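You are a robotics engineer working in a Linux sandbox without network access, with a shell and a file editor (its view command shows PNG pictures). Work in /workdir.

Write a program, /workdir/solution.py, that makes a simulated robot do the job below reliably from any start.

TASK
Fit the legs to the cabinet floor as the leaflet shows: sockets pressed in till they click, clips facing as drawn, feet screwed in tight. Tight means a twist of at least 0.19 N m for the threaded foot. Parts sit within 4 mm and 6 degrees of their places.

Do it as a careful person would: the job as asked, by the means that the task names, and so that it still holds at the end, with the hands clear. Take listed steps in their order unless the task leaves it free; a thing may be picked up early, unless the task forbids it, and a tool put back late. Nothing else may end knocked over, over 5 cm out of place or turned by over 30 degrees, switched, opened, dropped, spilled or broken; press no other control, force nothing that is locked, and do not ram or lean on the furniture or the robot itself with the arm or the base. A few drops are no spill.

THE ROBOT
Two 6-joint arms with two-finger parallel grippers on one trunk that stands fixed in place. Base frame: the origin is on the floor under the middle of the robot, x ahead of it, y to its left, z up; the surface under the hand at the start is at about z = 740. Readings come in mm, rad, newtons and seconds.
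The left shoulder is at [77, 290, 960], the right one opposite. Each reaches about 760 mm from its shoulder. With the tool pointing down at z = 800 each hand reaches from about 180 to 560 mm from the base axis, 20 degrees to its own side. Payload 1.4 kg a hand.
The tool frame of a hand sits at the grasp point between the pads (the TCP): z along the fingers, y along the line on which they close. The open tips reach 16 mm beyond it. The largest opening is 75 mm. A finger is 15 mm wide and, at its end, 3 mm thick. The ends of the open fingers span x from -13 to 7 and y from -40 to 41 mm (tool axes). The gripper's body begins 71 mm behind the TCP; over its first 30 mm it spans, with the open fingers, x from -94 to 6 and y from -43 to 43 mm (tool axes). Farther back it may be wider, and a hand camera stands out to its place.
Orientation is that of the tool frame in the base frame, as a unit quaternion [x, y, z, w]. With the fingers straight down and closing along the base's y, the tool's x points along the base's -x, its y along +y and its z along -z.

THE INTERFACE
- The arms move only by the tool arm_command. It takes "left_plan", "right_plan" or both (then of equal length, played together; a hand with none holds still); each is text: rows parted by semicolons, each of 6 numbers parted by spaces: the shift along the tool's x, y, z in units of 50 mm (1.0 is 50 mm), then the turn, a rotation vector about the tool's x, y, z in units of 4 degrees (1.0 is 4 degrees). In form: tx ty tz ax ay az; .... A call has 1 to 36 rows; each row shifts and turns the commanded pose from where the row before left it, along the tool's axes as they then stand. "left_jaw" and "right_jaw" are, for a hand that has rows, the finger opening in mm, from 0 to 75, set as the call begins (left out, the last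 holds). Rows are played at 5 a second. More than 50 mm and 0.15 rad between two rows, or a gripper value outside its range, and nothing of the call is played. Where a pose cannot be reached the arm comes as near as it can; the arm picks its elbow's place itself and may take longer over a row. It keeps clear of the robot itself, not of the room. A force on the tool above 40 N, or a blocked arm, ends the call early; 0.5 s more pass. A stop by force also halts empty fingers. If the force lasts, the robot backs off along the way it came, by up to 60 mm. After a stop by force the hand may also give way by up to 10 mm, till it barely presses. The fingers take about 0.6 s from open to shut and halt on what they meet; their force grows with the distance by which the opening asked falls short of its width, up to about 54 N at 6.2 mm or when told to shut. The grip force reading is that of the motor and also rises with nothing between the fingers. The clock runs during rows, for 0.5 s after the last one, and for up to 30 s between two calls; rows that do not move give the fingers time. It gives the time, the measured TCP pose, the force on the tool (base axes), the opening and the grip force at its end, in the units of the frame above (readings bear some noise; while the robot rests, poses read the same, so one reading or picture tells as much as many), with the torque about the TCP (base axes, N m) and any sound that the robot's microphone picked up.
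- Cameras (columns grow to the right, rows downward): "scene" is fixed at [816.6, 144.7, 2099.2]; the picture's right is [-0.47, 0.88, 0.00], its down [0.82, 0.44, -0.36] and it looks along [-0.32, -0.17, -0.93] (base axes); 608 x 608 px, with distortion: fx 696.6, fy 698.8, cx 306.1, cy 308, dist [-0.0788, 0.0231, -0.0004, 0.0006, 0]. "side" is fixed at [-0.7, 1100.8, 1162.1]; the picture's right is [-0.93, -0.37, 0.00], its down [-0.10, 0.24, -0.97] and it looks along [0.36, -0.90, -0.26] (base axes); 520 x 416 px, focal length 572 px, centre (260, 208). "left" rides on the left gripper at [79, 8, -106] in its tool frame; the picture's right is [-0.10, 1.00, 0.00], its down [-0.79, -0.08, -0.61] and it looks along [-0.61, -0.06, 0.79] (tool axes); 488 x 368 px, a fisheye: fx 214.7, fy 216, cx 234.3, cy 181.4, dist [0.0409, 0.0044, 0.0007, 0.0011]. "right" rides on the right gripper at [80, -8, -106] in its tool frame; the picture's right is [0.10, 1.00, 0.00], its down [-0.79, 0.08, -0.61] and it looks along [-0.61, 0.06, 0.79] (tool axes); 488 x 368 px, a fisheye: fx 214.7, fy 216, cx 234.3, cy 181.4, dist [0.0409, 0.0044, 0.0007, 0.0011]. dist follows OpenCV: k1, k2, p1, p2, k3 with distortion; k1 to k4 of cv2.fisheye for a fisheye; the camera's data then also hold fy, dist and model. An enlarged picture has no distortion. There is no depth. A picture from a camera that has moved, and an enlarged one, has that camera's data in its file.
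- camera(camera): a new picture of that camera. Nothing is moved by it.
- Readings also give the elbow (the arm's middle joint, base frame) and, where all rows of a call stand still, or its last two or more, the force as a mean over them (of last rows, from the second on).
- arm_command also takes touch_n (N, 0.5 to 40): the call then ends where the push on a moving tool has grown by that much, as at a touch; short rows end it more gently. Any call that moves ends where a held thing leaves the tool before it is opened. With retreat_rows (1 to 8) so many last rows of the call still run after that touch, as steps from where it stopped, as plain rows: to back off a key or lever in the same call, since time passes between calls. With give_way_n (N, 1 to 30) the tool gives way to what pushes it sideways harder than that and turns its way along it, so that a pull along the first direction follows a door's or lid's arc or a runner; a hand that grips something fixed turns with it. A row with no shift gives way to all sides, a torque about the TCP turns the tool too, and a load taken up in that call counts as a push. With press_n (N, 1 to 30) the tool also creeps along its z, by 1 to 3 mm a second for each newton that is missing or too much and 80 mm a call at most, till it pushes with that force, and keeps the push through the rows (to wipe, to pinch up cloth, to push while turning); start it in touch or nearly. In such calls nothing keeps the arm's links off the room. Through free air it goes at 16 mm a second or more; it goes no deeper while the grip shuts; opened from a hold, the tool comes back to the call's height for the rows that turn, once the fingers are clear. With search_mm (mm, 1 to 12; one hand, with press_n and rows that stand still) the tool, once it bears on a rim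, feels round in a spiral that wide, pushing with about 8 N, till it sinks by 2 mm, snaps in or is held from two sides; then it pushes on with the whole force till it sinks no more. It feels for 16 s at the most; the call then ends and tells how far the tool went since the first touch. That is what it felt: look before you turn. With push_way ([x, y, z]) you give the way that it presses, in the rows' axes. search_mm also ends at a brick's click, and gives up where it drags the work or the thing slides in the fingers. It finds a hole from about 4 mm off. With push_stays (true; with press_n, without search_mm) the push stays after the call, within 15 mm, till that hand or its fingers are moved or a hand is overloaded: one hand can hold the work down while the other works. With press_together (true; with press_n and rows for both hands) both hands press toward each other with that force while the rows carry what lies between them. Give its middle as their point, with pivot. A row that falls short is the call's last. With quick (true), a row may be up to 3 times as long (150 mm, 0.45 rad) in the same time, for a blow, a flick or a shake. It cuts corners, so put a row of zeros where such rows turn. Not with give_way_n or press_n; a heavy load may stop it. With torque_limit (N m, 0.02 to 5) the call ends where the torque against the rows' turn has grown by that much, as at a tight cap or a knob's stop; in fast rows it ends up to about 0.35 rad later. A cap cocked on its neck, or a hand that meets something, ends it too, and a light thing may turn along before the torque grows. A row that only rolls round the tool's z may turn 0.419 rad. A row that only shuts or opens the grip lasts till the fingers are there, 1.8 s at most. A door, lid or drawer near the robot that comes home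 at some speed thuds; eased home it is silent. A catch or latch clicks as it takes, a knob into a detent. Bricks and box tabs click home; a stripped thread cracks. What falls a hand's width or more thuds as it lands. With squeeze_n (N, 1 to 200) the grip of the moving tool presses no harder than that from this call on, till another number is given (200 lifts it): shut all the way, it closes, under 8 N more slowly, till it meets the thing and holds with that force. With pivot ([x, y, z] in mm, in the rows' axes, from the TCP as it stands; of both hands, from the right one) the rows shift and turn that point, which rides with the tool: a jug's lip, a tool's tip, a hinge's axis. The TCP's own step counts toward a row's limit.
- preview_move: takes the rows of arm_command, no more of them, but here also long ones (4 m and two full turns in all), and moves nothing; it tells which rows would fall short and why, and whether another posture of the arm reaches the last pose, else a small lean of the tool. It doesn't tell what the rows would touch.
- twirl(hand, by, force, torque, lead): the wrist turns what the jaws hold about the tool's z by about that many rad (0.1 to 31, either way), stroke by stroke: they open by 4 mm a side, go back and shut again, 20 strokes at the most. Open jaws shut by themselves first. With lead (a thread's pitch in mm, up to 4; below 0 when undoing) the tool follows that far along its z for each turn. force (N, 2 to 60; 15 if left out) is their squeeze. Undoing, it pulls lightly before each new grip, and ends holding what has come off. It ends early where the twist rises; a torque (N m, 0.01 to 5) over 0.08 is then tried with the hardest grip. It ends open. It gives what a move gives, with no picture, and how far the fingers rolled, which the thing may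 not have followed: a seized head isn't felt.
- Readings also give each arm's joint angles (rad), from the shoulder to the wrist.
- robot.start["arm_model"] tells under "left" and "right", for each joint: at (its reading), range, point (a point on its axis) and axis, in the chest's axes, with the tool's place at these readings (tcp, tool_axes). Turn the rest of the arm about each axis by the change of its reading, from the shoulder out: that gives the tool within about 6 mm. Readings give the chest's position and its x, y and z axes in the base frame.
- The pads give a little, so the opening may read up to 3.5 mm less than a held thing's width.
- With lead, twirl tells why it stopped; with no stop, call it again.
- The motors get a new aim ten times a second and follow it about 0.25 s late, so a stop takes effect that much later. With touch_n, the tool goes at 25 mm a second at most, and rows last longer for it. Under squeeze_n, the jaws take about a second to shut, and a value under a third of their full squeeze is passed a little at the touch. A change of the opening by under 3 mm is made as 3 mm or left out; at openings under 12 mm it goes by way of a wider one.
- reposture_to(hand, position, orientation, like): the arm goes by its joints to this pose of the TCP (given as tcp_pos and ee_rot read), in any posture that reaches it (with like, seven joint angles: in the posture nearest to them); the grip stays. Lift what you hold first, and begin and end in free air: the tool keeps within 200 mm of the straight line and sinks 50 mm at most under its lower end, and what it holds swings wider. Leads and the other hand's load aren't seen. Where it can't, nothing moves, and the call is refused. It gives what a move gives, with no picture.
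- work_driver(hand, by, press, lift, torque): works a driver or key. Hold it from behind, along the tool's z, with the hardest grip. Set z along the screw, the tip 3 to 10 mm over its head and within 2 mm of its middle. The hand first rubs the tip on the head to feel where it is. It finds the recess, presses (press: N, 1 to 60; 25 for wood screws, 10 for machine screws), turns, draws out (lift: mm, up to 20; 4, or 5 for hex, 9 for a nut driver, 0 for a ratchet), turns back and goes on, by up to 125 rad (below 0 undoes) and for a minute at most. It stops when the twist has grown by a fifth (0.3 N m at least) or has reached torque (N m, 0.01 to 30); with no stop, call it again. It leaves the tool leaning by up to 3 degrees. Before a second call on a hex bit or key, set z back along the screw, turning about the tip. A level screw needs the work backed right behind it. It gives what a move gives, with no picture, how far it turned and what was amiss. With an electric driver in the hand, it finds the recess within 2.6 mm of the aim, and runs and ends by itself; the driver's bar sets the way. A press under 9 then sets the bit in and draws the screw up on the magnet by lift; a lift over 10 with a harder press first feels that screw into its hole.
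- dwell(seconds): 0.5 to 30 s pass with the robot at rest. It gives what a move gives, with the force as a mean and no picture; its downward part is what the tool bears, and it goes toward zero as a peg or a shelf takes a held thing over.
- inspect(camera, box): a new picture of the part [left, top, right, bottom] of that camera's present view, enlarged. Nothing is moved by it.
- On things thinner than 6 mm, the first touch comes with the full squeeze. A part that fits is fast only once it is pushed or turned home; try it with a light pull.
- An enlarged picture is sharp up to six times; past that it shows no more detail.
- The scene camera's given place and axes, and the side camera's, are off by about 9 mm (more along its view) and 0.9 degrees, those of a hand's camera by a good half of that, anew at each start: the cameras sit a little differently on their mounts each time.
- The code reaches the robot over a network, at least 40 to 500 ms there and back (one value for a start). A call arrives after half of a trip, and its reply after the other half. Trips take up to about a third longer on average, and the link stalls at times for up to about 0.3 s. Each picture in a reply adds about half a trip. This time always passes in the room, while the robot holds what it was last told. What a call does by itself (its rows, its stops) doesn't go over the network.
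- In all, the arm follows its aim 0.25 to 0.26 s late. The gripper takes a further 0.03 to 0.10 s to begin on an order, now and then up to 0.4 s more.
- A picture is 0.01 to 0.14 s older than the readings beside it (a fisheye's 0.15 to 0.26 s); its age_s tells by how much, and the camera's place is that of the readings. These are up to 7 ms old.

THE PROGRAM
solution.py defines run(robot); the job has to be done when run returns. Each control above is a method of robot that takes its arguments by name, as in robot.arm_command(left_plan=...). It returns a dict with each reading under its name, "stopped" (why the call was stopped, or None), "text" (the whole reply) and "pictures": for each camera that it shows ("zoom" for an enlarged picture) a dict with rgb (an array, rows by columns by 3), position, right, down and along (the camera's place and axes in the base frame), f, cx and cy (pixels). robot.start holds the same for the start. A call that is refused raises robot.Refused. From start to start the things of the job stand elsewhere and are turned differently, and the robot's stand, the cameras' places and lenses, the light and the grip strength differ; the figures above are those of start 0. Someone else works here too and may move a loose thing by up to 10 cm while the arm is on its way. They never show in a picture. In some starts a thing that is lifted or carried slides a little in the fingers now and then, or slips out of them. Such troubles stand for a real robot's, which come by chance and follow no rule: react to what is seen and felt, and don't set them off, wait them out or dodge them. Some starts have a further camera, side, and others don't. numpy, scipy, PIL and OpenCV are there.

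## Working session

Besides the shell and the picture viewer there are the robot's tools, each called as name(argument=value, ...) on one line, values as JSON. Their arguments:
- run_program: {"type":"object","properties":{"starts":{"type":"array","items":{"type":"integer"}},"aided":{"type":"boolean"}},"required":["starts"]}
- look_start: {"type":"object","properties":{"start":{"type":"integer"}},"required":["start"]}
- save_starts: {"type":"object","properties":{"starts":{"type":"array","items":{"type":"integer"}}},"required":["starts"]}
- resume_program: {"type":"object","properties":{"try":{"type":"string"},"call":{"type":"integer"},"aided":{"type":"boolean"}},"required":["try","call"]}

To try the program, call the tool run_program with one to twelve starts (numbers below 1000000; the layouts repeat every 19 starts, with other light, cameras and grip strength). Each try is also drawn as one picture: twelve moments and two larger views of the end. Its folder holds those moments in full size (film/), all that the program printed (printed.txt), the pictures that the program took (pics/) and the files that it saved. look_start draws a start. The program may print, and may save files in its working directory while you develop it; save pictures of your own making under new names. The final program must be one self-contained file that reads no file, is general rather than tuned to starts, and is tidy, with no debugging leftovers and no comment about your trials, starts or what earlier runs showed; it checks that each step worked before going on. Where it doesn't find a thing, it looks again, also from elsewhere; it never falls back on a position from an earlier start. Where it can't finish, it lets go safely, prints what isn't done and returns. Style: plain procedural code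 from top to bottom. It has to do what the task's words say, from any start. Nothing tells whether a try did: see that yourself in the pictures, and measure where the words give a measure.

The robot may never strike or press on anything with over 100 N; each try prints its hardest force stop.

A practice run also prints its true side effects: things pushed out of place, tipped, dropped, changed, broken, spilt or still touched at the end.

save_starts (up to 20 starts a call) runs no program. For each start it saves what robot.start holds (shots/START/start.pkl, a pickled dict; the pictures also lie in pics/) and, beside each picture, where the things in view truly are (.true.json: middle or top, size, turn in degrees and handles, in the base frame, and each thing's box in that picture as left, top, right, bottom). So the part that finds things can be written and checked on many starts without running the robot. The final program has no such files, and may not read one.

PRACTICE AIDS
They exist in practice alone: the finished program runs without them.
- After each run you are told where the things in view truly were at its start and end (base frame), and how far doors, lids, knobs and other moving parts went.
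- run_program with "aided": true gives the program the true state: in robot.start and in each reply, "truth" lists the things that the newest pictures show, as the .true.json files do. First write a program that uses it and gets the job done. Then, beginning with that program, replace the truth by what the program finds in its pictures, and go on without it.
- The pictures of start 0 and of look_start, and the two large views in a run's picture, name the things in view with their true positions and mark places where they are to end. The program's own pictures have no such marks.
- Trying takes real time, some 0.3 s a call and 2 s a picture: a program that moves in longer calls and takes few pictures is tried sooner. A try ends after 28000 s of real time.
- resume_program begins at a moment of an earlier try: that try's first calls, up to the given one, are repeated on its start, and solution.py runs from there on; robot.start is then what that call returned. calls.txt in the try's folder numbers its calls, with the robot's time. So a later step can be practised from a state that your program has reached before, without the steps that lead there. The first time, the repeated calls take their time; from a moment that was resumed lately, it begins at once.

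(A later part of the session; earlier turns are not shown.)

```bash
cd /workdir && cat src/h_look.py src/i_find.py src/k_travel.py
```

```text
def take(arm, box=None):
    """A picture of the hand's camera, or an enlarged part of it, placed in the floor's frame by the arm's errors."""
    robot, hand = arm["robot"], arm["hand"]
    if box is None:
        view = view_of(robot.camera(camera=hand)["pictures"][hand])
    else:
        view = view_of(robot.inspect(camera=hand, box=[int(v) for v in box])["pictures"]["zoom"])
    arm["q"] = inverse(arm["chain"], view["T"] @ np.linalg.inv(arm["given mount"]))
    view["T"] = true_pose(arm) @ arm["mount"]
    keep(view)  #DEV
    return view

# Ever wider searches for a hand's pose: its doubt in mm and rad, the turn swept, and how many and what share of edge points must match.
SEARCHES = [(4, 0.015, 0, 40, 0.45), (10, 0.07, 0.08, 120, 0.6), (25, 0.07, 0.2, 120, 0.6)]

def look(arm, parts):
    """Takes a picture, finds the hand's true pose from it and learns the arm's errors. Gives the picture."""
    view = take(arm)
    if arm["held"]:
        arm["held"]["T"] = true_pose(arm) @ arm["grip"]
    hand = paint(view, jaw_pieces(arm["width"]) + PALM, true_pose(arm), 4)
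    shelf = lambda grow: paint(view, [SHELF], arm["stand"] @ nudge(arm["errors"][:6]), grow)
    view["hidden"] = hand | shelf(8) | paint(view, hulls(parts), grow=4)
    about = np.linalg.inv(arm["mount"])
    before = true_pose(arm)  #DEV
    for shift, tilt, sweep, least, share in SEARCHES[(len(arm["sights"]) < 1) + (len(arm["sights"]) < 3):]:
        view["T"] = true_pose(arm) @ arm["mount"]
        matched, seen, H = locate(view, open_holes(parts), np.r_[[shift] * 3, [tilt] * 3], sweep, about)
        if matched > max(least, share * seen):
            spread = np.linalg.inv(H + np.diag(np.r_[[1e-4] * 3, [10] * 3])) + np.diag(np.r_[[0.6] * 3, [0.002] * 3] ** 2)
            arm["sights"].append((arm["q"], arm["way"], view["T"] @ about, np.linalg.cholesky(np.linalg.inv(spread)).T))
            learn_errors(arm)
            break
        log("  poor %d/%d" % (matched, seen), show(gap(before, view["T"] @ about)))  #DEV
    log("  look %d/%d" % (matched, seen), show(gap(before, view["T"] @ about)), show(gap(before, true_pose(arm))))  #DEV
    view["T"] = true_pose(arm) @ arm["mount"]
    view["hidden"] = hand | shelf(5)
    if arm["held"]:
        arm["held"]["T"] = true_pose(arm) @ arm["grip"]
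    return view

def close_up(arm, view, points):
    """An enlarged picture of the part of a view that shows these points."""
    uv = project(view, points)
    at, half = (uv.min(0) + uv.max(0)) / 2, max(np.ptp(uv, axis=0).max() / 2 + 8, 41)
    size = np.array(view["rgb"].shape[1::-1])
    half = min(half, size.min() / 2 - 1)
    at = np.clip(at, half, size - half)
    zoom = take(arm, [*(at - half), *(at + half)])
    zoom["hidden"] = paint(zoom, jaw_pieces(arm["width"]) + PALM, true_pose(arm), int(zoom["f"][0] / 100))
    return zoom

def seat_camera(arm):
    """Finds where the camera truly sits on the hand, from the fingertips against the white floor."""
    view = take(arm, (154, 101, 314, 261))
    view["T"] = arm["given mount"]
    def tips(eye):
        P, way, layer = outline(finger_pieces(arm["width"]), eye, DARK, 0.4)
        return P[P[:, 2] > -8], way[P[:, 2] > -8], layer[P[:, 2] > -8]
    fits = [fit_edges([view], tips, nudge, np.r_[5, 5, 5, [0.002] * 3], (25, 16, 10, 6, 3, 2), [x, y, 0, 0, 0, 0])
            for x in (-5, 0, 5) for y in (-5, 0, 5)]
    x, matched, seen, _ = max(fits, key=lambda fit: fit[1])
    log("  seat", show(x), matched, seen)  #DEV
    if matched < 0.6 * seen or not seen:
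        return False
    mount = np.linalg.inv(nudge(x)) @ arm["given mount"]
    arm["sights"] = [(q, way, T @ arm["mount"] @ np.linalg.inv(mount), weight) for q, way, T, weight in arm["sights"]]
    arm["mount"] = mount
    if arm["sights"]:
        learn_errors(arm)
    return True

CELL = 4.0

def tints(view):
    """For each pixel, from -1 to 1: whether it is of a black part, and whether of a clip. 0 is hidden by the other kind."""
    if "tints" not in view:
        v = np.log(cv2.GaussianBlur(view["rgb"].astype(np.float32), (0, 0), 0.8) + 10)
        x, y = np.meshgrid(np.arange(-125.0, 126, 10), np.arange(-430.0, 431, 10))
        uv = project(view, np.dstack([x, y, ground(x, y)]))
        wood = (sample(v, uv) - (ground(x, y) == FLOOR_Z)[..., None] * [0.2, 0.35, 0.52])[in_sight(view, uv)]
        wood = wood if len(wood) > 20 else np.log([[190.0, 165.0, 130.0]])
        r, g, b = np.moveaxis(v - np.median(wood - wood[:, :1], 0) - np.percentile(wood[:, 0], 60), -1, 0)
        bluer = b - np.minimum(1.2 * r + 0.22, 1.4 * r + 0.36)
        black = np.clip(np.minimum.reduce([bluer / 0.08, -r / 0.15, (0.2 - g + (r + b) / 2) / 0.06]), -1, 1)
        orange = np.clip((r - 0.7 * g - 0.3 * b - np.interp(r, [-0.6, 0], [0.3, 0.13])) / 0.06, -1, 1)
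        # Where the red is burnt out, a clip looks as pale as the wood.
        orange = np.maximum(orange, np.clip(np.minimum((v[..., 0] - np.log(252)) / 0.04, (r - b) / 0.08), -1, 0))
        view["tints"] = np.dstack([np.maximum(black, np.minimum(orange, 0)), np.maximum(orange, np.minimum(black, 0))]).astype(np.float32)
    return view["tints"]

def facing(views, point):
    """The views that show this point well."""
    return [v for v in views if in_sight(v, project(v, point), 8) and (point - v["T"][:3, 3]) @ v["T"][:3, 2] > 20
            and np.linalg.norm(point - v["T"][:3, 3]) < 2.1 * v["f"][0]]

def tube_edges(eye, step):
    """A tube's outline but for its lower end, which a holder may hide, with the near edges of its grey band and its bore."""
    P, way, _ = outline(SHAPES["tube"], eye, DARK, step)
    edges = [(P[P[:, 2] > 11], way[P[:, 2] > 11])]
    out = drum(1, 0, 0, int(90 / step))[:int(90 / step)]
    for r, z, lighter, face in ((16, BAND_Z, UP + 0 * out, out), (BORE_R, HEIGHT["tube"], out, UP)):
        P = r * out + z * UP
        way = unit(np.cross(np.cross(UP, out), P - eye))
        ok = (np.sum(unit(eye - P) * face, 1) > 0.2) & (out @ unit(eye * [1, 1, 0]) > 0.3)
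        edges.append((P[ok], (way * np.sign(np.sum(way * lighter, 1))[:, None])[ok]))
    P, way = (np.vstack(e) for e in zip(*edges))
    return P, way, np.full(len(P), DARK)

def part_edges(kind, step=1.5):
    """A part's outline as a function of the eye, worked out anew only when the eye has moved round it."""
    known = []
    def edges_of(eye):
        for way, edges in known:
            if way @ unit(eye - MIDDLE[kind]) > 0.9993:
                return edges
        edges = tube_edges(eye, step) if kind == "tube" else outline(SHAPES[kind], eye, ORANGE if kind == "clip" else DARK, step)
        known.append((unit(eye - MIDDLE[kind]), edges))
        return known[-1][1]
    return edges_of

def colour_at(view, kind, T):
    """The tints of the pixels that would show the part."""
    return tints(view)[cv2.erode(paint(view, SHAPES[kind], T), np.ones((3, 3))) > view.get("hidden", 0), int(kind == "clip")]

def band_shows(views, T):
    """Whether a tube's grey band is where T has it, rather than its black end or the bare top beyond that."""
    contrasts = []
    for view in views:
        eye = moved(np.linalg.inv(T), view["T"][:3, 3])
        way = turn(np.multiply.outer(np.linspace(-0.8, 0.8, 9), UP)) @ unit(eye * [1, 1, 0])
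        aside = np.broadcast_to(24 * np.cross(UP, way[4]), way.shape)
        uv = project(view, moved(T, np.array([16 * way, 16 * way, aside, -aside]) + np.multiply.outer([[98], [80], [98], [98]], UP)))
        if in_sight(view, uv[:2]).all() and np.hypot(*eye[:2]) > 0.25 * abs(eye[2] - 90):
            band, shaft, *beside = np.log(np.median(sample(view["rgb"], uv), 1) + 10)
            contrasts.append([np.mean(band - shaft), np.abs(beside - band).max(1).min()])
    to_shaft, to_top = np.median(contrasts, 0) if contrasts else (1, 1)
    return to_shaft > 0.5 and (to_top > 0.2 or abs(T[2, 2]) > 0.5)

def stands_out(views, kind, T):
    """From 0 to 1: how far the pictures have the part's colour where it would lie, and not all round it, but for its shadow."""
    inside, around = [np.zeros(1)], [np.zeros(1)]
    for view in views:
        mask = paint(view, SHAPES[kind], T)
        rim = cv2.dilate(mask, np.ones((11, 11))) - cv2.dilate(mask, np.ones((5, 5))) > view.get("hidden", 0)
        grey = layers(view)[..., GREY]
        lighter = kind != "clip" and mask.any() and grey[rim] > np.median(grey[mask > 0]) + 0.7
        inside.append(colour_at(view, kind, T))
        around.append((tints(view)[rim, int(kind == "clip")] <= 0) | lighter)
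    return np.clip(np.concatenate(inside).mean() + 0.3, 0, 1) * min(1.5 * np.concatenate(around).mean(), 1)

def fit_part(views, kind, T, doubt, reaches):
    """Fits a part's pose, nudged about its middle in the floor's axes. Gives the pose and how well it is seen, from 0 to 1."""
    at = frame(p=moved(T, MIDDLE[kind]))
    place = lambda x: at @ nudge(x) @ np.linalg.inv(at) @ T
    x, matched, seen, _ = fit_edges(views, part_edges(kind), place, np.maximum(doubt, 1e-4), reaches, None, 0.4)
    share = matched / (seen + 40) * stands_out(views, kind, place(x))
    return place(x), share if kind != "tube" or band_shows(views, place(x)) else 0.55 * share

def fit_resting(views, kind, T, thorough):
    """Fits a part that may slide and turn on its top. A thorough fit starts from other headings and places too."""
    at = frame(p=moved(T, MIDDLE[kind]))
    starts = [(0, 0)]
    if thorough and (kind == "clip") == (abs(T[2, 2]) > 0.9):
        starts += [(by, along) for by in (0, 180) for along in (-15, 15)] * (kind == "tube")
        starts += [(by, 0) for by in (25, -25, 50, -50, 75, -75, 180, 150, -150, 110, -110)]
    fits = []
    for by, along in starts:
        start = at @ frame(turn(np.radians(by) * UP), along * T[:3, 2]) @ np.linalg.inv(at) @ T
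        fits.append(fit_part(views, kind, start, [5, 5, 0, 0, 0, 0.3], (8, 6, 4, 3, 3)))
        if fits[-1][1] > 0.7:
            break
    return max(fits, key=lambda fit: fit[1])

def best_of(views, rivals, thorough):
    """The one among rival guesses at a place that fits the pictures best, set free of its rest if that fits much better."""
    shown = facing(views, middle(rivals[0]))
    for g in rivals:
        g["T"], g["share"] = fit_resting(shown, g["kind"], g["T"], thorough)
    best = dict(max(rivals, key=lambda g: g["share"]))
    T, share = fit_part(shown, best["kind"], best["T"], [5, 5, 6, 0.3, 0.3, 0.3], (12, 9, 6, 4, 3, 3))
    if share > best["share"] + 0.12 and (np.linalg.norm(T[2, :3] - best["T"][2, :3]) > 0.14 or abs(T[2, 3] - best["T"][2, 3]) > 11):
        best.update(T=T, share=share if share > 0.6 else best["share"], rest=None)
    if best["kind"] == "tube" and best["T"][2, 2] > 0.5 and not band_shows(shown, best["T"]):
        best["T"] = best["T"] @ frame(turn([0, np.pi, 0]), HEIGHT["tube"] * UP)
    best["rivals"] = [(g["kind"], g["rest"], round(float(g["merit"]), 2), round(float(g["share"]), 2)) for g in sorted(rivals, key=lambda g: -g["share"])[:2]]  #DEV
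    return best

def vote_on_room(views, xs, ys):
    """How far the pictures agree that each cell over the bench holds a black part, or a clip."""
    x, y, z = np.meshgrid(xs, ys, CELL * (np.arange(28) + 0.5), indexing="ij")
    P = np.stack([x, y, z + ground(x, y)], -1).astype(np.float32)
    votes, count = np.zeros(x.shape + (2,), np.float32), np.zeros(x.shape, np.float32)
    for view in views:
        near = np.linalg.norm(P[:, :, 0] - view["T"][:3, 3], axis=-1) < 2.1 * view["f"][0]
        near &= in_sight(dict(view, hidden=np.zeros(view["rgb"].shape[:2])), project(view, P[:, :, 7]), -40)
        grown = cv2.dilate(tints(view), np.ones((3, 3)))
        for i in np.flatnonzero(near.any(1)):
            uv = project(view, P[i, near[i]])
            ok = in_sight(view, uv)
            votes[i, near[i]] += ok[..., None] * sample(grown, uv)
            count[i, near[i]] += ok
    return votes / np.maximum(count + 0.5, 2.5)[..., None]

def match_rests(room, kind, rest):
    """For a part resting in this way over each cell: how well it fills the room that was voted for, at its best heading."""
    cells = np.stack(np.meshgrid(np.arange(-15, 16), np.arange(-15, 16), np.arange(28), indexing="ij"), -1)
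    room = np.pad(np.moveaxis(room, 2, 0), ((0, 0), (18, 18), (18, 18)), constant_values=-0.3)
    _, nx, ny = np.array(room.shape) - 36
    headings = np.arange(0, 2 * np.pi, np.pi / 12) if kind == "clip" or rest[1] % 180 else np.zeros(1)
    T = resting(kind, rest, z=0)
    P = (cells + [0, 0, 0.5]) * CELL
    depth = outside_by(kind, moved(np.linalg.inv(T), P))
    body = depth < 0
    beside = (depth > 5) & (depth < 9) & body.any((0, 1)) & ~(depth < 4).any(2, keepdims=True)
    some = lambda points, n: points[np.random.default_rng(0).permutation(len(points))[:n]]
    body, beside = some(P[body & (depth > -7)], 60), some(P[beside], 40)
    merits = []
    for heading in headings:
        mean = lambda points: sum(room[k, i:i + nx, j:j + ny] for i, j, k in np.round(
            points @ turn(heading * UP).T / CELL + [18, 18, -0.5]).astype(int)) / len(points)
        merits.append(mean(body) - 0.35 * (mean(beside) + 1))
    return np.max(merits, 0), headings[np.argmax(merits, 0)]

def overlap(a, b):
    inner = moved(np.linalg.inv(b["T"]) @ a["T"], np.vstack([0.75 * V + 0.25 * V.mean(0) for V in SHAPES[a["kind"]]]))
    return np.linalg.norm(middle(a) - middle(b)) < 20 or np.mean(outside_by(b["kind"], inner) < -1) > 0.1

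def hiding(views, parts):
    """Copies of the views in which these parts' pixels don't count."""
    for view in views:
        layers(view), tints(view)
    pieces = [moved(p["T"], V) for p in parts for V in SHAPES[p["kind"]]]
    return [dict(view, hidden=view.get("hidden", 0) | paint(view, pieces, grow=2)) for view in views]

def guess_parts(views):
    """Rough poses of whatever may be a part on the bench, the likeliest first."""
    xs, ys = np.arange(-200, 310, CELL), np.arange(-470, 470, CELL)
    room = vote_on_room(views, xs, ys)
    guesses = []
    for kind in SHAPES:
        for rest in RESTS[kind]:
            merit, heading = match_rests(room[..., int(kind == "clip")], kind, rest)
            merit = merit.astype(np.float32)
            for i, j in np.argwhere((merit >= cv2.dilate(merit, np.ones((7, 7)))) & (merit > 0.05)):
                guesses.append({"kind": kind, "rest": rest, "merit": merit[i, j], "at": np.array([xs[i], ys[j]]),
                                "T": resting(kind, rest, heading[i, j], xs[i], ys[j])})
    taken = [faces(moved(WORLD["bench"], V)) for V in FIXTURES[:4]]
    return sorted((g for g in guesses if min((F @ np.r_[middle(g), 1]).max() for F in taken) > 0), key=lambda g: -g["merit"])

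def find_parts(views, known):
    """Finds the loose parts that the views show beside the known ones: first the plain ones, then those still wanted."""
    guesses, found, doubtful = guess_parts(views), [], []
    views = hiding(views, known)
    wanted = lambda g: sum(p["kind"] == g["kind"] for p in known + found) < 4 and not any(overlap(g, p) for p in known + found)
    guesses = [g for g in guesses if wanted(g)]
    while guesses and len(doubtful) < 50:
        first = guesses[0]
        rivals = list({(g["kind"], g["rest"]): g for g in guesses[::-1] if np.linalg.norm(g["at"] - first["at"]) < 25
                       and (g["kind"] == "clip") == (first["kind"] == "clip")}.values())
        guesses = [g for g in guesses if not any(g is r for r in rivals)]
        best = best_of(views, rivals, False)
        if best["share"] > 0.7:
            found.append(best)
            guesses = [g for g in guesses if wanted(g)]
            views = hiding(views, [best])
        else:
            doubtful.append(rivals)
    doubtful = [[g for g in rivals if wanted(g) and g["merit"] + g["share"] > 0.3] for rivals in doubtful]
    for best in sorted((best_of(views, rivals, True) for rivals in doubtful if rivals), key=lambda g: -g["share"]):
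        if best["share"] > 0.22 and wanted(best):
            found.append(best)
    return found

PARKED = np.array([-1.38, 0.25, 1.4, 1.4, 1.57, 0.0])

def check(ok, trouble):
    if not ok:
        raise RuntimeError(trouble)

def go(arm, Q, **settings):
    """Plays a move, and checks that it ran to its end and that what the hand held is still in it."""
    reply = play(arm, Q, **settings)
    if arm["held"] and arm["width"] < arm["held width"] - 5:
        arm["held"]["held"], arm["held"] = False, None
        check(False, "a part slipped out of the fingers")
    check(arm["aim"] is not None, "a move was stopped")
    return reply

def straight(arm, T, **settings):
    """Goes straight to the pose T. Gives how far the tool stays above it."""
    Q = line(arm, T)
    check(leeway(arm["chain"], Q).min() > -0.02, "a pose is out of reach")
    go(arm, Q, **settings)
    return true_pose(arm)[2, 3] - T[2, 3]

def sink(arm, T, within):
    """Goes straight down to T, and on if friction leaves the tool a little short. Gives how far it stays above."""
    above = straight(arm, T, step=8, wait=3)
    rep(arm, "down %.1f" % above)  #DEV
    if within < above < 12:
        above = straight(arm, raised(T, -0.6 * above), step=4, wait=2) - 0.6 * above
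        rep(arm, "down %.1f" % above)  #DEV
    return above

def travel(arm, parts, q, wait=2, jaw=None):
    """Goes to the joint angles q by a clear way. The fingers take their opening before it, or after it if they lack the room."""
    solids = obstacles(arm, parts)
    if jaw is not None and jaw < arm["width"] - 3:
        anchor(arm)
        stay(arm, 3, jaw, squeeze_n=20)
    cramped = jaw is not None and jaw > arm["width"] + 3 and room_for(arm, arm["q"][None], carried(arm, jaw), solids)[0] < 12
    path = find_path(arm, q, carried(arm, None if cramped else jaw), solids)
    check(path is not None, "there is no clear way for the arm")
    go(arm, path, wait=wait, jaw=None if cramped else jaw)
    if cramped:
        stay(arm, 4, jaw)

def within_reach(arm, T):
    """Joint angles for the pose T, or for that pose tipped outward or drawn in as little as it takes."""
    inward = unit((moved(arm["stand"], arm["chain"]["point"][0]) - T[:3, 3]) * [1, 1, 0])
    tries = sorted((tip + back / 120, tip, back) for tip in np.arange(0, 0.9, 0.07) for back in (0, 30, 60, 100, 150))
    Q = joints_for(arm, np.array([frame(turn(tip * np.cross(UP, inward)) @ T[:3, :3], T[:3, 3] + back * inward) for _, tip, back in tries]))
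    return Q[np.minimum(leeway(arm["chain"], Q), 0.1).argmax()]

def park(arms, parts, busy=None):
    for arm in arms:
        if arm is not busy and np.abs(arm["q"] - PARKED).max() > 0.2:
            travel(arm, parts, PARKED, 2)
            arm["aim"] = None

def relieve(arm):
    """Takes the push off the tool. The robot may have let it off by itself, and rows would then lead too far back."""
    if arm["aim"] is None:
        anchor(arm)
    elif not command(arm, arm["goal"]):
        play(arm, [arm["goal"]], wait=1)
    rep(arm, "relieved")  #DEV

def let_go(arm, rise):
    """Opens the fingers where they stand and draws the hand straight up."""
    relieve(arm)
    if arm["held"]:
        arm["held"].update(T=arm["held"].get("goal", true_pose(arm) @ arm["grip"]), held=False)
    arm["held"] = None
    stay(arm, 3, opening_for(arm["width"]))
    straight(arm, raised(true_pose(arm), rise), step=20, wait=2)
```

```bash
cd /workdir && cat src/b_cam.py src/f_arm.py src/g_move.py; grep -n "refit\|MOVE\|SETBACK" runs/059_start216/log.txt | tail -30
```

```text
def view_of(picture):
    R = np.array([picture["right"], picture["down"], picture["along"]], float).T
    f = float(picture["f"])
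    return {"rgb": np.asarray(picture["rgb"]), "T": frame(Rot.from_matrix(R).as_matrix(), picture["position"]),
            "f": np.array([f, picture.get("fy") or f], float), "c": np.array([picture["cx"], picture["cy"]], float) - 0.5,
            "model": picture.get("model"), "dist": picture.get("dist")}

def to_pixels(view, P):
    """Points in the camera's own axes -> pixels."""
    x, y, z = P[..., 0], P[..., 1], P[..., 2]
    if view["model"] == "fisheye":
        k = view["dist"]
        r = np.hypot(x, y) + 1e-9
        t = np.arctan2(r, z)
        t2 = t * t
        s = t * (1 + t2 * (k[0] + t2 * (k[1] + t2 * (k[2] + t2 * k[3])))) / r
        x, y = x * s, y * s
    else:
        z = np.maximum(z, 1.0)
        x, y = x / z, y / z
        if view["dist"] is not None:
            k1, k2, p1, p2, k3 = view["dist"]
            r2 = np.minimum(x * x + y * y, 2.0)
            s = 1 + r2 * (k1 + r2 * (k2 + r2 * k3))
            x, y = x * s + 2 * p1 * x * y + p2 * (r2 + 2 * x * x), y * s + p1 * (r2 + 2 * y * y) + 2 * p2 * x * y
    return np.stack([x, y], -1) * view["f"] + view["c"]

def project(view, P):
    return to_pixels(view, (np.asarray(P, float) - view["T"][:3, 3]) @ view["T"][:3, :3])

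def sample(image, uv):
    uv = np.asarray(uv, np.float32)
    return cv2.remap(image, uv[..., 0], uv[..., 1], cv2.INTER_LINEAR, borderMode=cv2.BORDER_REPLICATE)

ROW = np.r_[[50.0] * 3, [np.radians(4)] * 3]
STIFFNESS = np.array([80.0, 80.0, 80.0, 10.0, 10.0, 10.0])
# How far friction keeps each joint behind its aim, going up and going down, and how much more for each N m that it bears.
LAG = np.array([[7.5, 6.5, 14, 10, 10, 10], [5.5, 6.5, 17, 16, 10, 9]]) / 1000
LOADED_LAG = np.array([0, 0.0018, 0, 0, 0, 0])
# What may part the true hand from its readings: the stand's place, each joint's zero, sag and play, the camera's seat.
DOUBTS = np.r_[25, 25, 4, 0.002, 0.002, 0.015, [0.04] * 6, 0, 0.002, 0.002, 0.006, 0.006, 0, [0.003] * 6, 1, 1, 1.5, [0.007] * 3]

def make_arm(robot, hand, stand):
    chain = read_chain(robot.start, hand)
    mount = np.linalg.inv(chain["tool"]) @ view_of(robot.start["pictures"][hand])["T"]
    return {"robot": robot, "hand": hand, "side": 1 if hand == "left" else -1, "chain": chain, "stand": stand,
            "given mount": mount, "mount": mount, "errors": np.zeros(len(DOUBTS)), "sights": [], "rest": np.eye(4),
            "q": chain["at"].copy(), "goal": None, "aim": None, "way": np.zeros(6), "lag": LAG.copy(),
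            "jaw": 75.0, "width": 75.0, "held": None, "grip": np.eye(4), "clicked": False, "shy": 0.0}

def order(arm, control, **settings):
    """Calls one of the robot's controls and keeps this arm's readings."""
    reply = getattr(arm["robot"], control)(**settings)
    hand, chain = arm["hand"], arm["chain"]
    q = np.array(reply[hand + "_joint angles"])[chain["used"]]
    T, J = forward(chain, q)
    miss = np.r_[reply[hand + "_tcp_pos"] - T[:3, 3], turn_of(Rot.from_quat(reply[hand + "_ee_rot"]).as_matrix() @ T[:3, :3].T)]
    weight = np.r_[[20.0] * 3, [1500.0] * 3]
    arm["q"] = q + np.linalg.lstsq(np.vstack([J * weight[:, None], 2000 * np.eye(6)]), np.r_[miss * weight, np.zeros(6)], rcond=None)[0]
    arm["width"] = reply[hand + "_gripper_width"]
    arm["clicked"] |= "snap" in reply["text"]
    arm["reply"] = reply  #DEV
    return reply

def weight_torques(chain, q):
    """About each joint, the torque of the arm's own weight, roughly, in N m."""
    T, axes, points = skeleton(chain, q)
    lumps = np.concatenate([points[..., 2:, :], moved(T, [[-35, 0, -90]])], -2)
    borne = np.array([1.2, 0.7, 0.3, 0.3, 0.7]) * (np.arange(2, 7) > np.arange(6)[:, None])
    lever = borne @ lumps - borne.sum(1)[:, None] * points
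    return 9.8e-3 * np.sum(np.cross(UP, lever) * axes, -1)

def bend(arm, q, way):
    e = arm["errors"]
    return e[6:12] + e[12:18] * weight_torques(arm["chain"], q) + e[18:24] * way

def true_pose(arm, q=None, way=None):
    """Where the tool truly is in the floor's frame, by default at the last readings."""
    q, way = (arm["q"], arm["way"]) if q is None else (q, 0 if way is None else way)
    e = arm["errors"]
    T = skeleton(arm["chain"], q + bend(arm, q, way))[0]
    return arm["stand"] @ nudge(e[:6]) @ T @ nudge(e[24:]) @ arm["rest"]

def joints_for(arm, T, way=0):
    """The joint readings at which the tool truly has the pose T."""
    e = arm["errors"]
    bent = inverse(arm["chain"], np.linalg.inv(arm["stand"] @ nudge(e[:6])) @ T @ np.linalg.inv(nudge(e[24:]) @ arm["rest"]))
    return bent - bend(arm, bent - e[6:12], way)

def learn_errors(arm):
    """Fits the arm's errors to all the poses that its camera has given."""
    q, way, seen, weight = (np.array(v) for v in zip(*arm["sights"]))
    torques = weight_torques(arm["chain"], q)
    arm["rest"] = np.eye(4)
    for _ in range(3):
        e = arm["errors"]
        T, J = forward(arm["chain"], q + bend(arm, q, way))
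        shifts = np.broadcast_to(np.eye(3), (len(q), 3, 3))
        stand = np.block([[shifts, np.cross(T[:, None, :3, 3], shifts)], [0 * shifts, shifts]])
        stand[:, :3, 3:] = np.swapaxes(np.cross(shifts, T[:, None, :3, 3]), 1, 2)
        A = np.concatenate([stand, J, J * torques[:, None], J * way[:, None]], 2)
        back = np.swapaxes(T[:, :3, :3], 1, 2)
        A = np.concatenate([np.concatenate([back @ A[:, :3], back @ A[:, 3:]], 1), np.broadcast_to(np.eye(6), J.shape)], 2)
        A = weight @ A * DOUBTS
        miss = (weight @ gap(true_pose(arm, q, way), seen)[..., None])[..., 0]
        z = e / np.maximum(DOUBTS, 1e-9)
        d = np.zeros(len(z))
        trust = np.ones(len(q))
        for _ in range(3):
            W = A * trust[:, None, None]
            d = np.linalg.solve(np.einsum("nij,nik->jk", W, A) + np.eye(len(z)), np.einsum("nij,ni->j", W, miss) - z)
            trust = 1 / (1 + np.sum((miss - A @ d) ** 2, 1) / 12)
        arm["errors"] = e + d * DOUBTS
    miss = gap(true_pose(arm, q[-1], way[-1]), seen[-1])
    W = weight[-1].T @ weight[-1] * trust[-1] ** 0.5
    arm["rest"] = nudge(np.linalg.solve(W + np.diag(1 / np.r_[[0.9] * 3, [0.003] * 3] ** 2), W @ miss))

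def as_plan(rows):
    return "; ".join(" ".join("%.6f" % v for v in row / ROW) for row in rows)

def command(arm, q):
    """Commands the joint angles q outright, wherever the commanded pose has been left. Gives whether the robot took them."""
    chain = arm["chain"]
    q = np.clip(q, chain["range"][:, 0] + 0.01, chain["range"][:, 1] - 0.01)
    T = skeleton(chain, q)[0]
    like = np.zeros(7)
    like[chain["used"]] = q
    try:
        reply = order(arm, "reposture_to", hand=arm["hand"], position=T[:3, 3].tolist(),
                      orientation=Rot.from_matrix(T[:3, :3]).as_quat().tolist(), like=like.tolist())
    except arm["robot"].Refused:
        log("REFUSED", __import__("traceback").format_exc()[-200:])  #DEV
        return False
    if reply["stopped"]: log("STOP in command", reply["stopped"])  #DEV
    arm["aim"] = arm["goal"] = arm["q"] if reply["stopped"] else q
    return True

def anchor(arm):
    """Makes the commanded pose known again, where the arm stands, after a call that has left it somewhere else."""
    if arm["aim"] is None and not command(arm, arm["q"]):
        arm["aim"] = arm["goal"] = arm["q"]

def spaced(arm, Q, step):
    """Joint angles on straight ways through Q, with the tool going about `step` mm at most between two."""
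    out = []
    for a, b in zip(Q, Q[1:]):
        T = skeleton(arm["chain"], np.linspace(a, b, 9))[0]
        d = gap(T[:-1], T[1:])
        length = 8 * max(np.linalg.norm(d[:, :3], axis=1).max(), 310 * np.linalg.norm(d[:, 3:], axis=1).max())
        out.extend(np.linspace(a, b, int(length / step) + 2)[1:])
    return np.array(out)

def play(arm, Q, step=36, wait=0, jaw=None, push=(0, 0, 0), twist=(0, 0, 0), **settings):
    """Moves through the joint angles Q, leading each joint by its friction and by its share of a push and a twist."""
    anchor(arm)
    chain, hand = arm["chain"], arm["hand"]
    path = spaced(arm, [arm["goal"], *Q], step)
    aims, way = [], arm["way"]
    for a, b, torques in zip([arm["goal"], *path], path, weight_torques(chain, path)):
        way = np.where(np.abs(b - a) > 0.0008, np.sign(b - a), way)
        aims.append(b + way * (np.where(way > 0, *arm["lag"]) + LOADED_LAG * np.abs(torques)))
    load = np.r_[np.asarray(push) @ arm["stand"][:3, :3] / 1000, np.asarray(twist) @ arm["stand"][:3, :3]]
    aims = np.array(aims) + load @ forward(chain, path)[1] / STIFFNESS
    aims = np.clip(aims, chain["range"][:, 0] + 0.004, chain["range"][:, 1] - 0.004)
    aims = np.vstack([arm["aim"], spaced(arm, [arm["aim"], *aims], max(step, 44)), np.repeat(aims[-1:], wait, 0)])
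    poses = skeleton(chain, aims)[0]
    rows = gap(poses[:-1], poses[1:])
    if step > 44:
        settings["quick"] = True
    if jaw is not None:
        arm["jaw"] = settings[hand + "_jaw"] = float(jaw)
    for first in range(0, len(rows), 36):
        reply = order(arm, "arm_command", **{hand + "_plan": as_plan(rows[first:first + 36])}, **settings)
        if reply["stopped"] or "out of reach" in reply["text"]:
            arm["aim"] = None
            if "robot's body" in reply["text"]:
                arm["shy"], arm["way"] = arm["shy"] + 4, 0 * way
            log("STOP", reply["stopped"], notes(reply))  #DEV
            return reply
    arm["goal"], arm["aim"], arm["way"] = path[-1], aims[-1], way
    return reply

def stay(arm, rows=1, jaw=None, **settings):
    """Holds the commanded pose, while the fingers or a push do their work."""
    if jaw is not None:
        arm["jaw"] = settings[arm["hand"] + "_jaw"] = float(jaw)
    return order(arm, "arm_command", **{arm["hand"] + "_plan": as_plan(np.zeros((rows, 6)))}, **settings)

def line(arm, B):
    """Joint angles that take the tool straight to the pose B from where it is meant to be."""
    anchor(arm)
    A = true_pose(arm, arm["goal"], arm["way"])
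    onward = joints_for(arm, B, arm["way"]) - arm["goal"]
    d = gap(A, B)
    t = np.linspace(0, 1, int(max(np.linalg.norm(d[:3]) / 15, np.linalg.norm(d[3:]) / 0.08)) + 2)[1:, None]
    return joints_for(arm, A @ nudge(t * d), np.where(np.abs(onward) > 0.004, np.sign(onward), arm["way"]))

def settle(arm, T, then=-UP, point=(0, 0, 0), within=1.0, tries=4, run_up=10):
    """Brings the tool to T with every joint coming the way that it goes on in; gives how far `point` is off sideways."""
    q = joints_for(arm, T)
    onward = joints_for(arm, frame(p=run_up * then) @ T) - q
    way = np.where(np.abs(onward) > 1e-4 * run_up, np.sign(onward), np.where(arm["way"] < 0, -1, 1))
    q = joints_for(arm, T, way)
    back = q - way * np.maximum(np.abs(onward), 0.004 + 8e-4 * run_up)
    for _ in range(tries):
        play(arm, [back, back, *np.linspace(back, q, 4)[1:]], wait=4)
        short = (q - arm["q"]) * way
        if np.abs(short).max() > 0.016:
            arm["aim"] = None
        else:
            arm["lag"][(way < 0).astype(int), np.arange(6)] += 0.5 * np.clip(short, -0.008, 0.008)
            arm["lag"] = np.clip(arm["lag"], LAG - 0.006, LAG + 0.009)
        off = moved(true_pose(arm), point) - moved(T, point)
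        off = np.linalg.norm(off - then * (off @ then))
        log("  settle %.1f" % off, (short * 1e3).round())  #DEV
        if not within < off < 15:
            break
    return off
720:#635 t1007 c40    truth refit foot [-76. -60. 792.] est-truth [-1.4 -0.3 -0. ] tilt 0/0.0 yaw -55.0 [770.0, 814.0]
775:#674 t1056 c42 MOVE ('foot', (-85.0, 160.0), 0, 0) right [ 120. -345.  774.] pitch 30 w 55.4 
777:#676 t1060 c42   refit (-0.0 1.2 0.1 | -0.0 -0.0 -0.0) 0.64
778:#676 t1060 c42    truth refit foot [ 120. -345.  774.] est-truth [-0.4  1.2  0.1] tilt 0/0.0 yaw -90.0 [752.0, 796.0]
780:#678 t1062 c42   refit (-0.6 -0.9 -0.1 | -0.0 -0.0 0.0) 0.53
781:#678 t1062 c42    truth refit foot [ 120. -345.  774.] est-truth [-1.   0.3 -0. ] tilt 0/0.0 yaw -90.0 [752.0, 796.0]
810:#702 t1101 c65 MOVE ('foot', (-85.0, -160.0), 0, 0) left [244. 427. 762.] pitch 50 w 22 [[-0.5, -0.86, 0.14], [-64.11, -41.13, 792.84]]
815:#707 t1140 c66   refit (1.9 0.9 0.1 | 0.0 -0.0 0.0) 0.00
816:#707 t1140 c66 SETBACK a foot isn't seen where it was 
834:#740 t1198 c89 MOVE ('foot', (-85.0, -160.0), 0, 0) left [244. 427. 762.] pitch 50 w 22 [[-0.5, -0.86, 0.14], [-64.11, -41.13, 792.84]]
839:#744 t1229 c90   refit (3.4 0.9 0.1 | -0.0 -0.0 0.0) 0.00
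840:#744 t1229 c90 SETBACK a foot isn't seen where it was 
858:#777 t1288 c115 MOVE ('foot', (-85.0, -160.0), 0, 0) left [244. 427. 762.] pitch 50 w 22 [[-0.5, -0.86, 0.14], [-64.11, -41.13, 792.84]]
863:#781 t1320 c116   refit (0.0 1.0 0.0 | -0.0 -0.0 0.0) 0.00
864:#781 t1320 c116 SETBACK a foot isn't seen where it was 
882:#814 t1379 c140 MOVE ('foot', (-85.0, -160.0), 0, 0) left [244. 427. 762.] pitch 50 w 22 [[-0.5, -0.86, 0.14], [-64.11, -41.13, 792.84]]
887:#818 t1411 c141   refit (1.7 1.6 0.1 | 0.0 -0.0 0.0) 0.00
888:#818 t1411 c141 SETBACK a foot isn't seen where it was 
906:#851 t1470 c165 MOVE ('foot', (-85.0, -160.0), 0, 0) left [244. 427. 762.] pitch 50 w 22 [[-0.5, -0.86, 0.14], [-64.11, -41.13, 792.84]]
911:#855 t1502 c166   refit (2.5 1.8 0.1 | -0.0 -0.0 0.0) 0.00
912:#855 t1502 c166 SETBACK a foot isn't seen where it was 
930:#888 t1560 c191 MOVE ('foot', (-85.0, -160.0), 0, 0) left [244. 427. 762.] pitch 50 w 22 [[-0.5, -0.86, 0.14], [-64.11, -41.13, 792.84]]
935:#892 t1591 c192   refit (1.9 -0.1 0.1 | 0.0 -0.0 0.0) 0.00
936:#892 t1591 c192 SETBACK a foot isn't seen where it was 
954:#925 t1650 c218 MOVE ('foot', (-85.0, -160.0), 0, 0) left [244. 427. 762.] pitch 50 w 22 [[-0.5, -0.86, 0.14], [-64.11, -41.13, 792.84]]
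959:#929 t1684 c219   refit (3.2 1.4 0.1 | 0.0 -0.0 0.0) 0.07
960:#929 t1684 c219 SETBACK a foot isn't seen where it was 
978:#962 t1743 c246 MOVE ('foot', (-85.0, -160.0), 0, 0) left [244. 427. 762.] pitch 50 w 22 [[-0.5, -0.86, 0.14], [-64.11, -41.13, 792.84]]
983:#966 t1778 c247   refit (1.7 1.2 0.0 | 0.0 -0.0 0.0) 0.00
984:#966 t1778 c247 SETBACK a foot isn't seen where it was 
```

```bash
cd /workdir && cp -r src src_old_ctx18 && grep -n "def in_sight" -A8 src/*.py && grep -n "failures" src/*.py && cat ed.py && cat an69.py && cat dev.py | head -80
```

```text
src/c_fit.py:11:def in_sight(view, uv, margin=3):
src/c_fit.py-12-    h, w = view["rgb"].shape[:2]
src/c_fit.py-13-    ok = (uv[..., 0] > margin) & (uv[..., 0] < w - 1 - margin) & (uv[..., 1] > margin) & (uv[..., 1] < h - 1 - margin)
src/c_fit.py-14-    if view["model"] == "fisheye":
src/c_fit.py-15-        ok &= np.linalg.norm((uv - view["c"]) / view["f"], axis=-1) < 1.13
src/c_fit.py-16-    if "hidden" in view:
src/c_fit.py-17-        ij = np.clip(np.round(uv), 0, [w - 1, h - 1]).astype(int)
src/c_fit.py-18-        ok &= view["hidden"][ij[..., 1], ij[..., 0]] == 0
src/c_fit.py-19-    return ok
src/j_plan.py:137:            cost += end[usable] + 8 * part.get("failures", 0)
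src/l_survey.py:95:            for mark in ("failures", "doubted"):
src/m_handle.py:13:    check(share > 0.2 / np.clip(part.get("failures", 1), 1, 2), "a %s isn't seen where it was" % part["kind"])
src/m_handle.py:21:    part["failures"] = part.get("failures", 0) + 1
src/m_handle.py:40:    part["failures"] -= 1
def sub(f,a,b,n=1):
    s=open('/workdir/src/'+f).read()
    if a not in s: print('MISSING',f,a[:70]);return
    open('/workdir/src/'+f,'w').write(s.replace(a,b) if n==0 else s.replace(a,b,n))
def between(f,a,b,new):
    s=open('/workdir/src/'+f).read();i=s.index(a);j=s.index(b,i) if b else len(s)
    open('/workdir/src/'+f,'w').write(s[:i]+new+s[j:])
exec(open('dev.py').read())
import re,sys
log=lambda *a:0
for run,n in(('059_start221',342),('059_start221',451),('059_start216',384),('059_start216',618),('059_start210',327),('059_start213',522)):
    L=open('runs/%s/log.txt'%run).read();cks=[int(c) for c in re.findall(r'CHECKPOINT (\d+)',L)];ck=max(c for c in cks if c<n);ck2=min(c for c in cks if c>n)
    arms,parts,_,_=load_ck(run,ck);g={};exec(open('src/y_run.py').read().split('def set_aside')[0],globals())
    step=[s for s in JOB if not any(p.get('step')==s for p in parts)][0];kind,hole,height,heading=step
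    goal=frame(turn(np.radians(heading)*UP),[*hole,SEAT[kind]+height]);rise=rise_over(kind,goal);leg=[p for p in parts if p.get('hole')==hole]
    arm,part,tool,grip,st=plan_move(arms,parts,[p for p in parts if p['kind']==kind and not p.get('hole')],goal,rise,leg)
    cost,tools=options(arm,kind,goal,obstacles(arm,parts,leg),rise);T=tools[grip]
    q=joints_for(arm,raised(T,np.array([0,.4*rise,rise])));w=GRIPS[kind][grip][1]
    print(run[-3:],n,kind,hole,arm['hand'],'pitch %.0f cost %.1f'%(np.degrees(np.arccos(-T[2,2])),cost[grip]),'spare',leeway(arm['chain'],q),'q3',q[:,2],'room',room_for(arm,q,hand_skin(opening_for(w)),obstacles(arm,parts,leg)),'finite grips',np.isfinite(cost).sum())
import glob,pickle,json,time
for f in sorted(glob.glob('/workdir/src/[a-w]_*.py')): exec(compile(open(f).read(),f,'exec'))
from tr import truth
from mont import mont
from scipy.optimize import least_squares
np.set_printoptions(suppress=True,precision=2,linewidth=200)
OFF={0:(100,0),1:(0,0),2:(50,-50),3:(0,0),4:(50,150),5:(50,-50),6:(100,0),7:(150,50),8:(0,0),9:(100,50),10:(50,0),11:(100,150),12:(150,50),13:(150,0),14:(0,0),15:(0,50),16:(150,150),17:(50,50),18:(0,100)}
def centre(i): return np.array([335+OFF[i%19][0],-105+OFF[i%19][1],0.])
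ALL=[(x,y) for x in(-85,85) for y in(-160,160)]
def draw_fit(v,k=1):
    im=cv2.resize(v['rgb'][...,::-1],None,fx=k,fy=k,interpolation=cv2.INTER_CUBIC).copy()
    ok,uv,n,off,hgt,good=v['fit']
    for p,g in zip(uv,good): cv2.circle(im,tuple(np.round((p+0.5)*k-0.5).astype(int)),1,(0,255,0) if g else (0,0,255),-1)
    return im
def draw_fit(v,k=1,gamma=1):
    im=cv2.resize((255*(v['rgb'][...,::-1]/255.)**gamma).astype(np.uint8),None,fx=k,fy=k,interpolation=cv2.INTER_CUBIC).copy()
    if 'hidden' in v:
        im[cv2.resize(v['hidden'],im.shape[1::-1],interpolation=0)>0,0]=110
    if 'fit' in v:
        uv,n,off,hgt=v['fit']
        for p,g in zip(uv,(hgt>0)&(abs(off)<1.2)):
            x,y=np.round((p+0.5)*k-0.5).astype(int);im[y:y+2,x:x+2]=(0,255,0) if g else (0,0,255)
    return im
def tool_of(r,h): return frame(Rot.from_quat(r[h+'_ee_rot']).as_matrix(),r[h+'_tcp_pos'])
SETS=[96,97,98,99,100,102,103,104,107,108,112,113]
HEIGHT={'socket':41,'tube':105,'foot':44,'clip':14}
def true_part(t,c):
    kind=next(k for k in SHAPES if k in t['name']);p=np.array(t['centre'])-c
    a=np.radians(t['yaw']-90)
    if kind=='clip': p=p-12*np.array([np.cos(a),np.sin(a),0])
    return {'kind':kind,'T':frame(turn(a*UP),[p[0],p[1],t['foot_top_z'][0]]),'tilt':t['tilt'],'centre':np.array(t['centre'])-c}
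def survey_data(i):
    V,tr,S,arms=pickle.load(open(glob.glob(f'/workdir/runs/*_start{i}/survey.pkl')[-1],'rb'))
    given=V['scene']['T'];m=locate(V['scene'],HOLES,np.r_[[10]*3,[0.016]*3],0.03)
    for n in('zl','zr','zm'): V[n]['T']=V['scene']['T']@np.linalg.inv(given)@V[n]['T']
    return V,[true_part(t,centre(i)) for t in truth(i%19)],S,arms,m
def load_view(run,n):
    w=pickle.load(open(glob.glob(f'/workdir/runs/{run}*/views/{n}.pkl')[0],'rb'))
    w['rgb']=cv2.imdecode(w.pop('png'),1)
    if 'hidden' in w: w['hidden']=cv2.imdecode(w['hidden'],0)
    return w
def load_ck(run,n):
    f=glob.glob(f'/workdir/runs/{run}*/ck{n}.pkl')[0];c=pickle.load(open(f,'rb'));[a.setdefault('shy',0) for a in c[0]]
    if os.path.exists(f.replace('/ck','/w')): WORLD.update(pickle.load(open(f.replace('/ck','/w'),'rb')))
    return c
def draw_parts(v,parts,k=1,gamma=0.8):
    v=dict(v);v.pop('fit',0);im=draw_fit(v,k,gamma)
    for p in parts:
        P=outline([moved(p['T'],V) for V in SHAPES[p['kind']]],v['T'][:3,3],0,2)[0]
        P=P[(P-v['T'][:3,3])@v['T'][:3,2]>0]
        for x,y in np.round((project(v,P)+0.5)*k-0.5).astype(int):
            if 0<=x<im.shape[1] and 0<=y<im.shape[0]: im[y,x]=(0,255,0)
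    return im
def tile(ims,cols,out='/workdir/v/m.png'):
    h,w=max(i.shape[0] for i in ims),max(i.shape[1] for i in ims);rows=-(-len(ims)//cols)
    M=np.zeros((rows*h,cols*w,3),np.uint8)
    for k,i in enumerate(ims): M[k//cols*h:k//cols*h+i.shape[0],k%cols*w:k%cols*w+i.shape[1]]=i
    cv2.imwrite(out,M)
```

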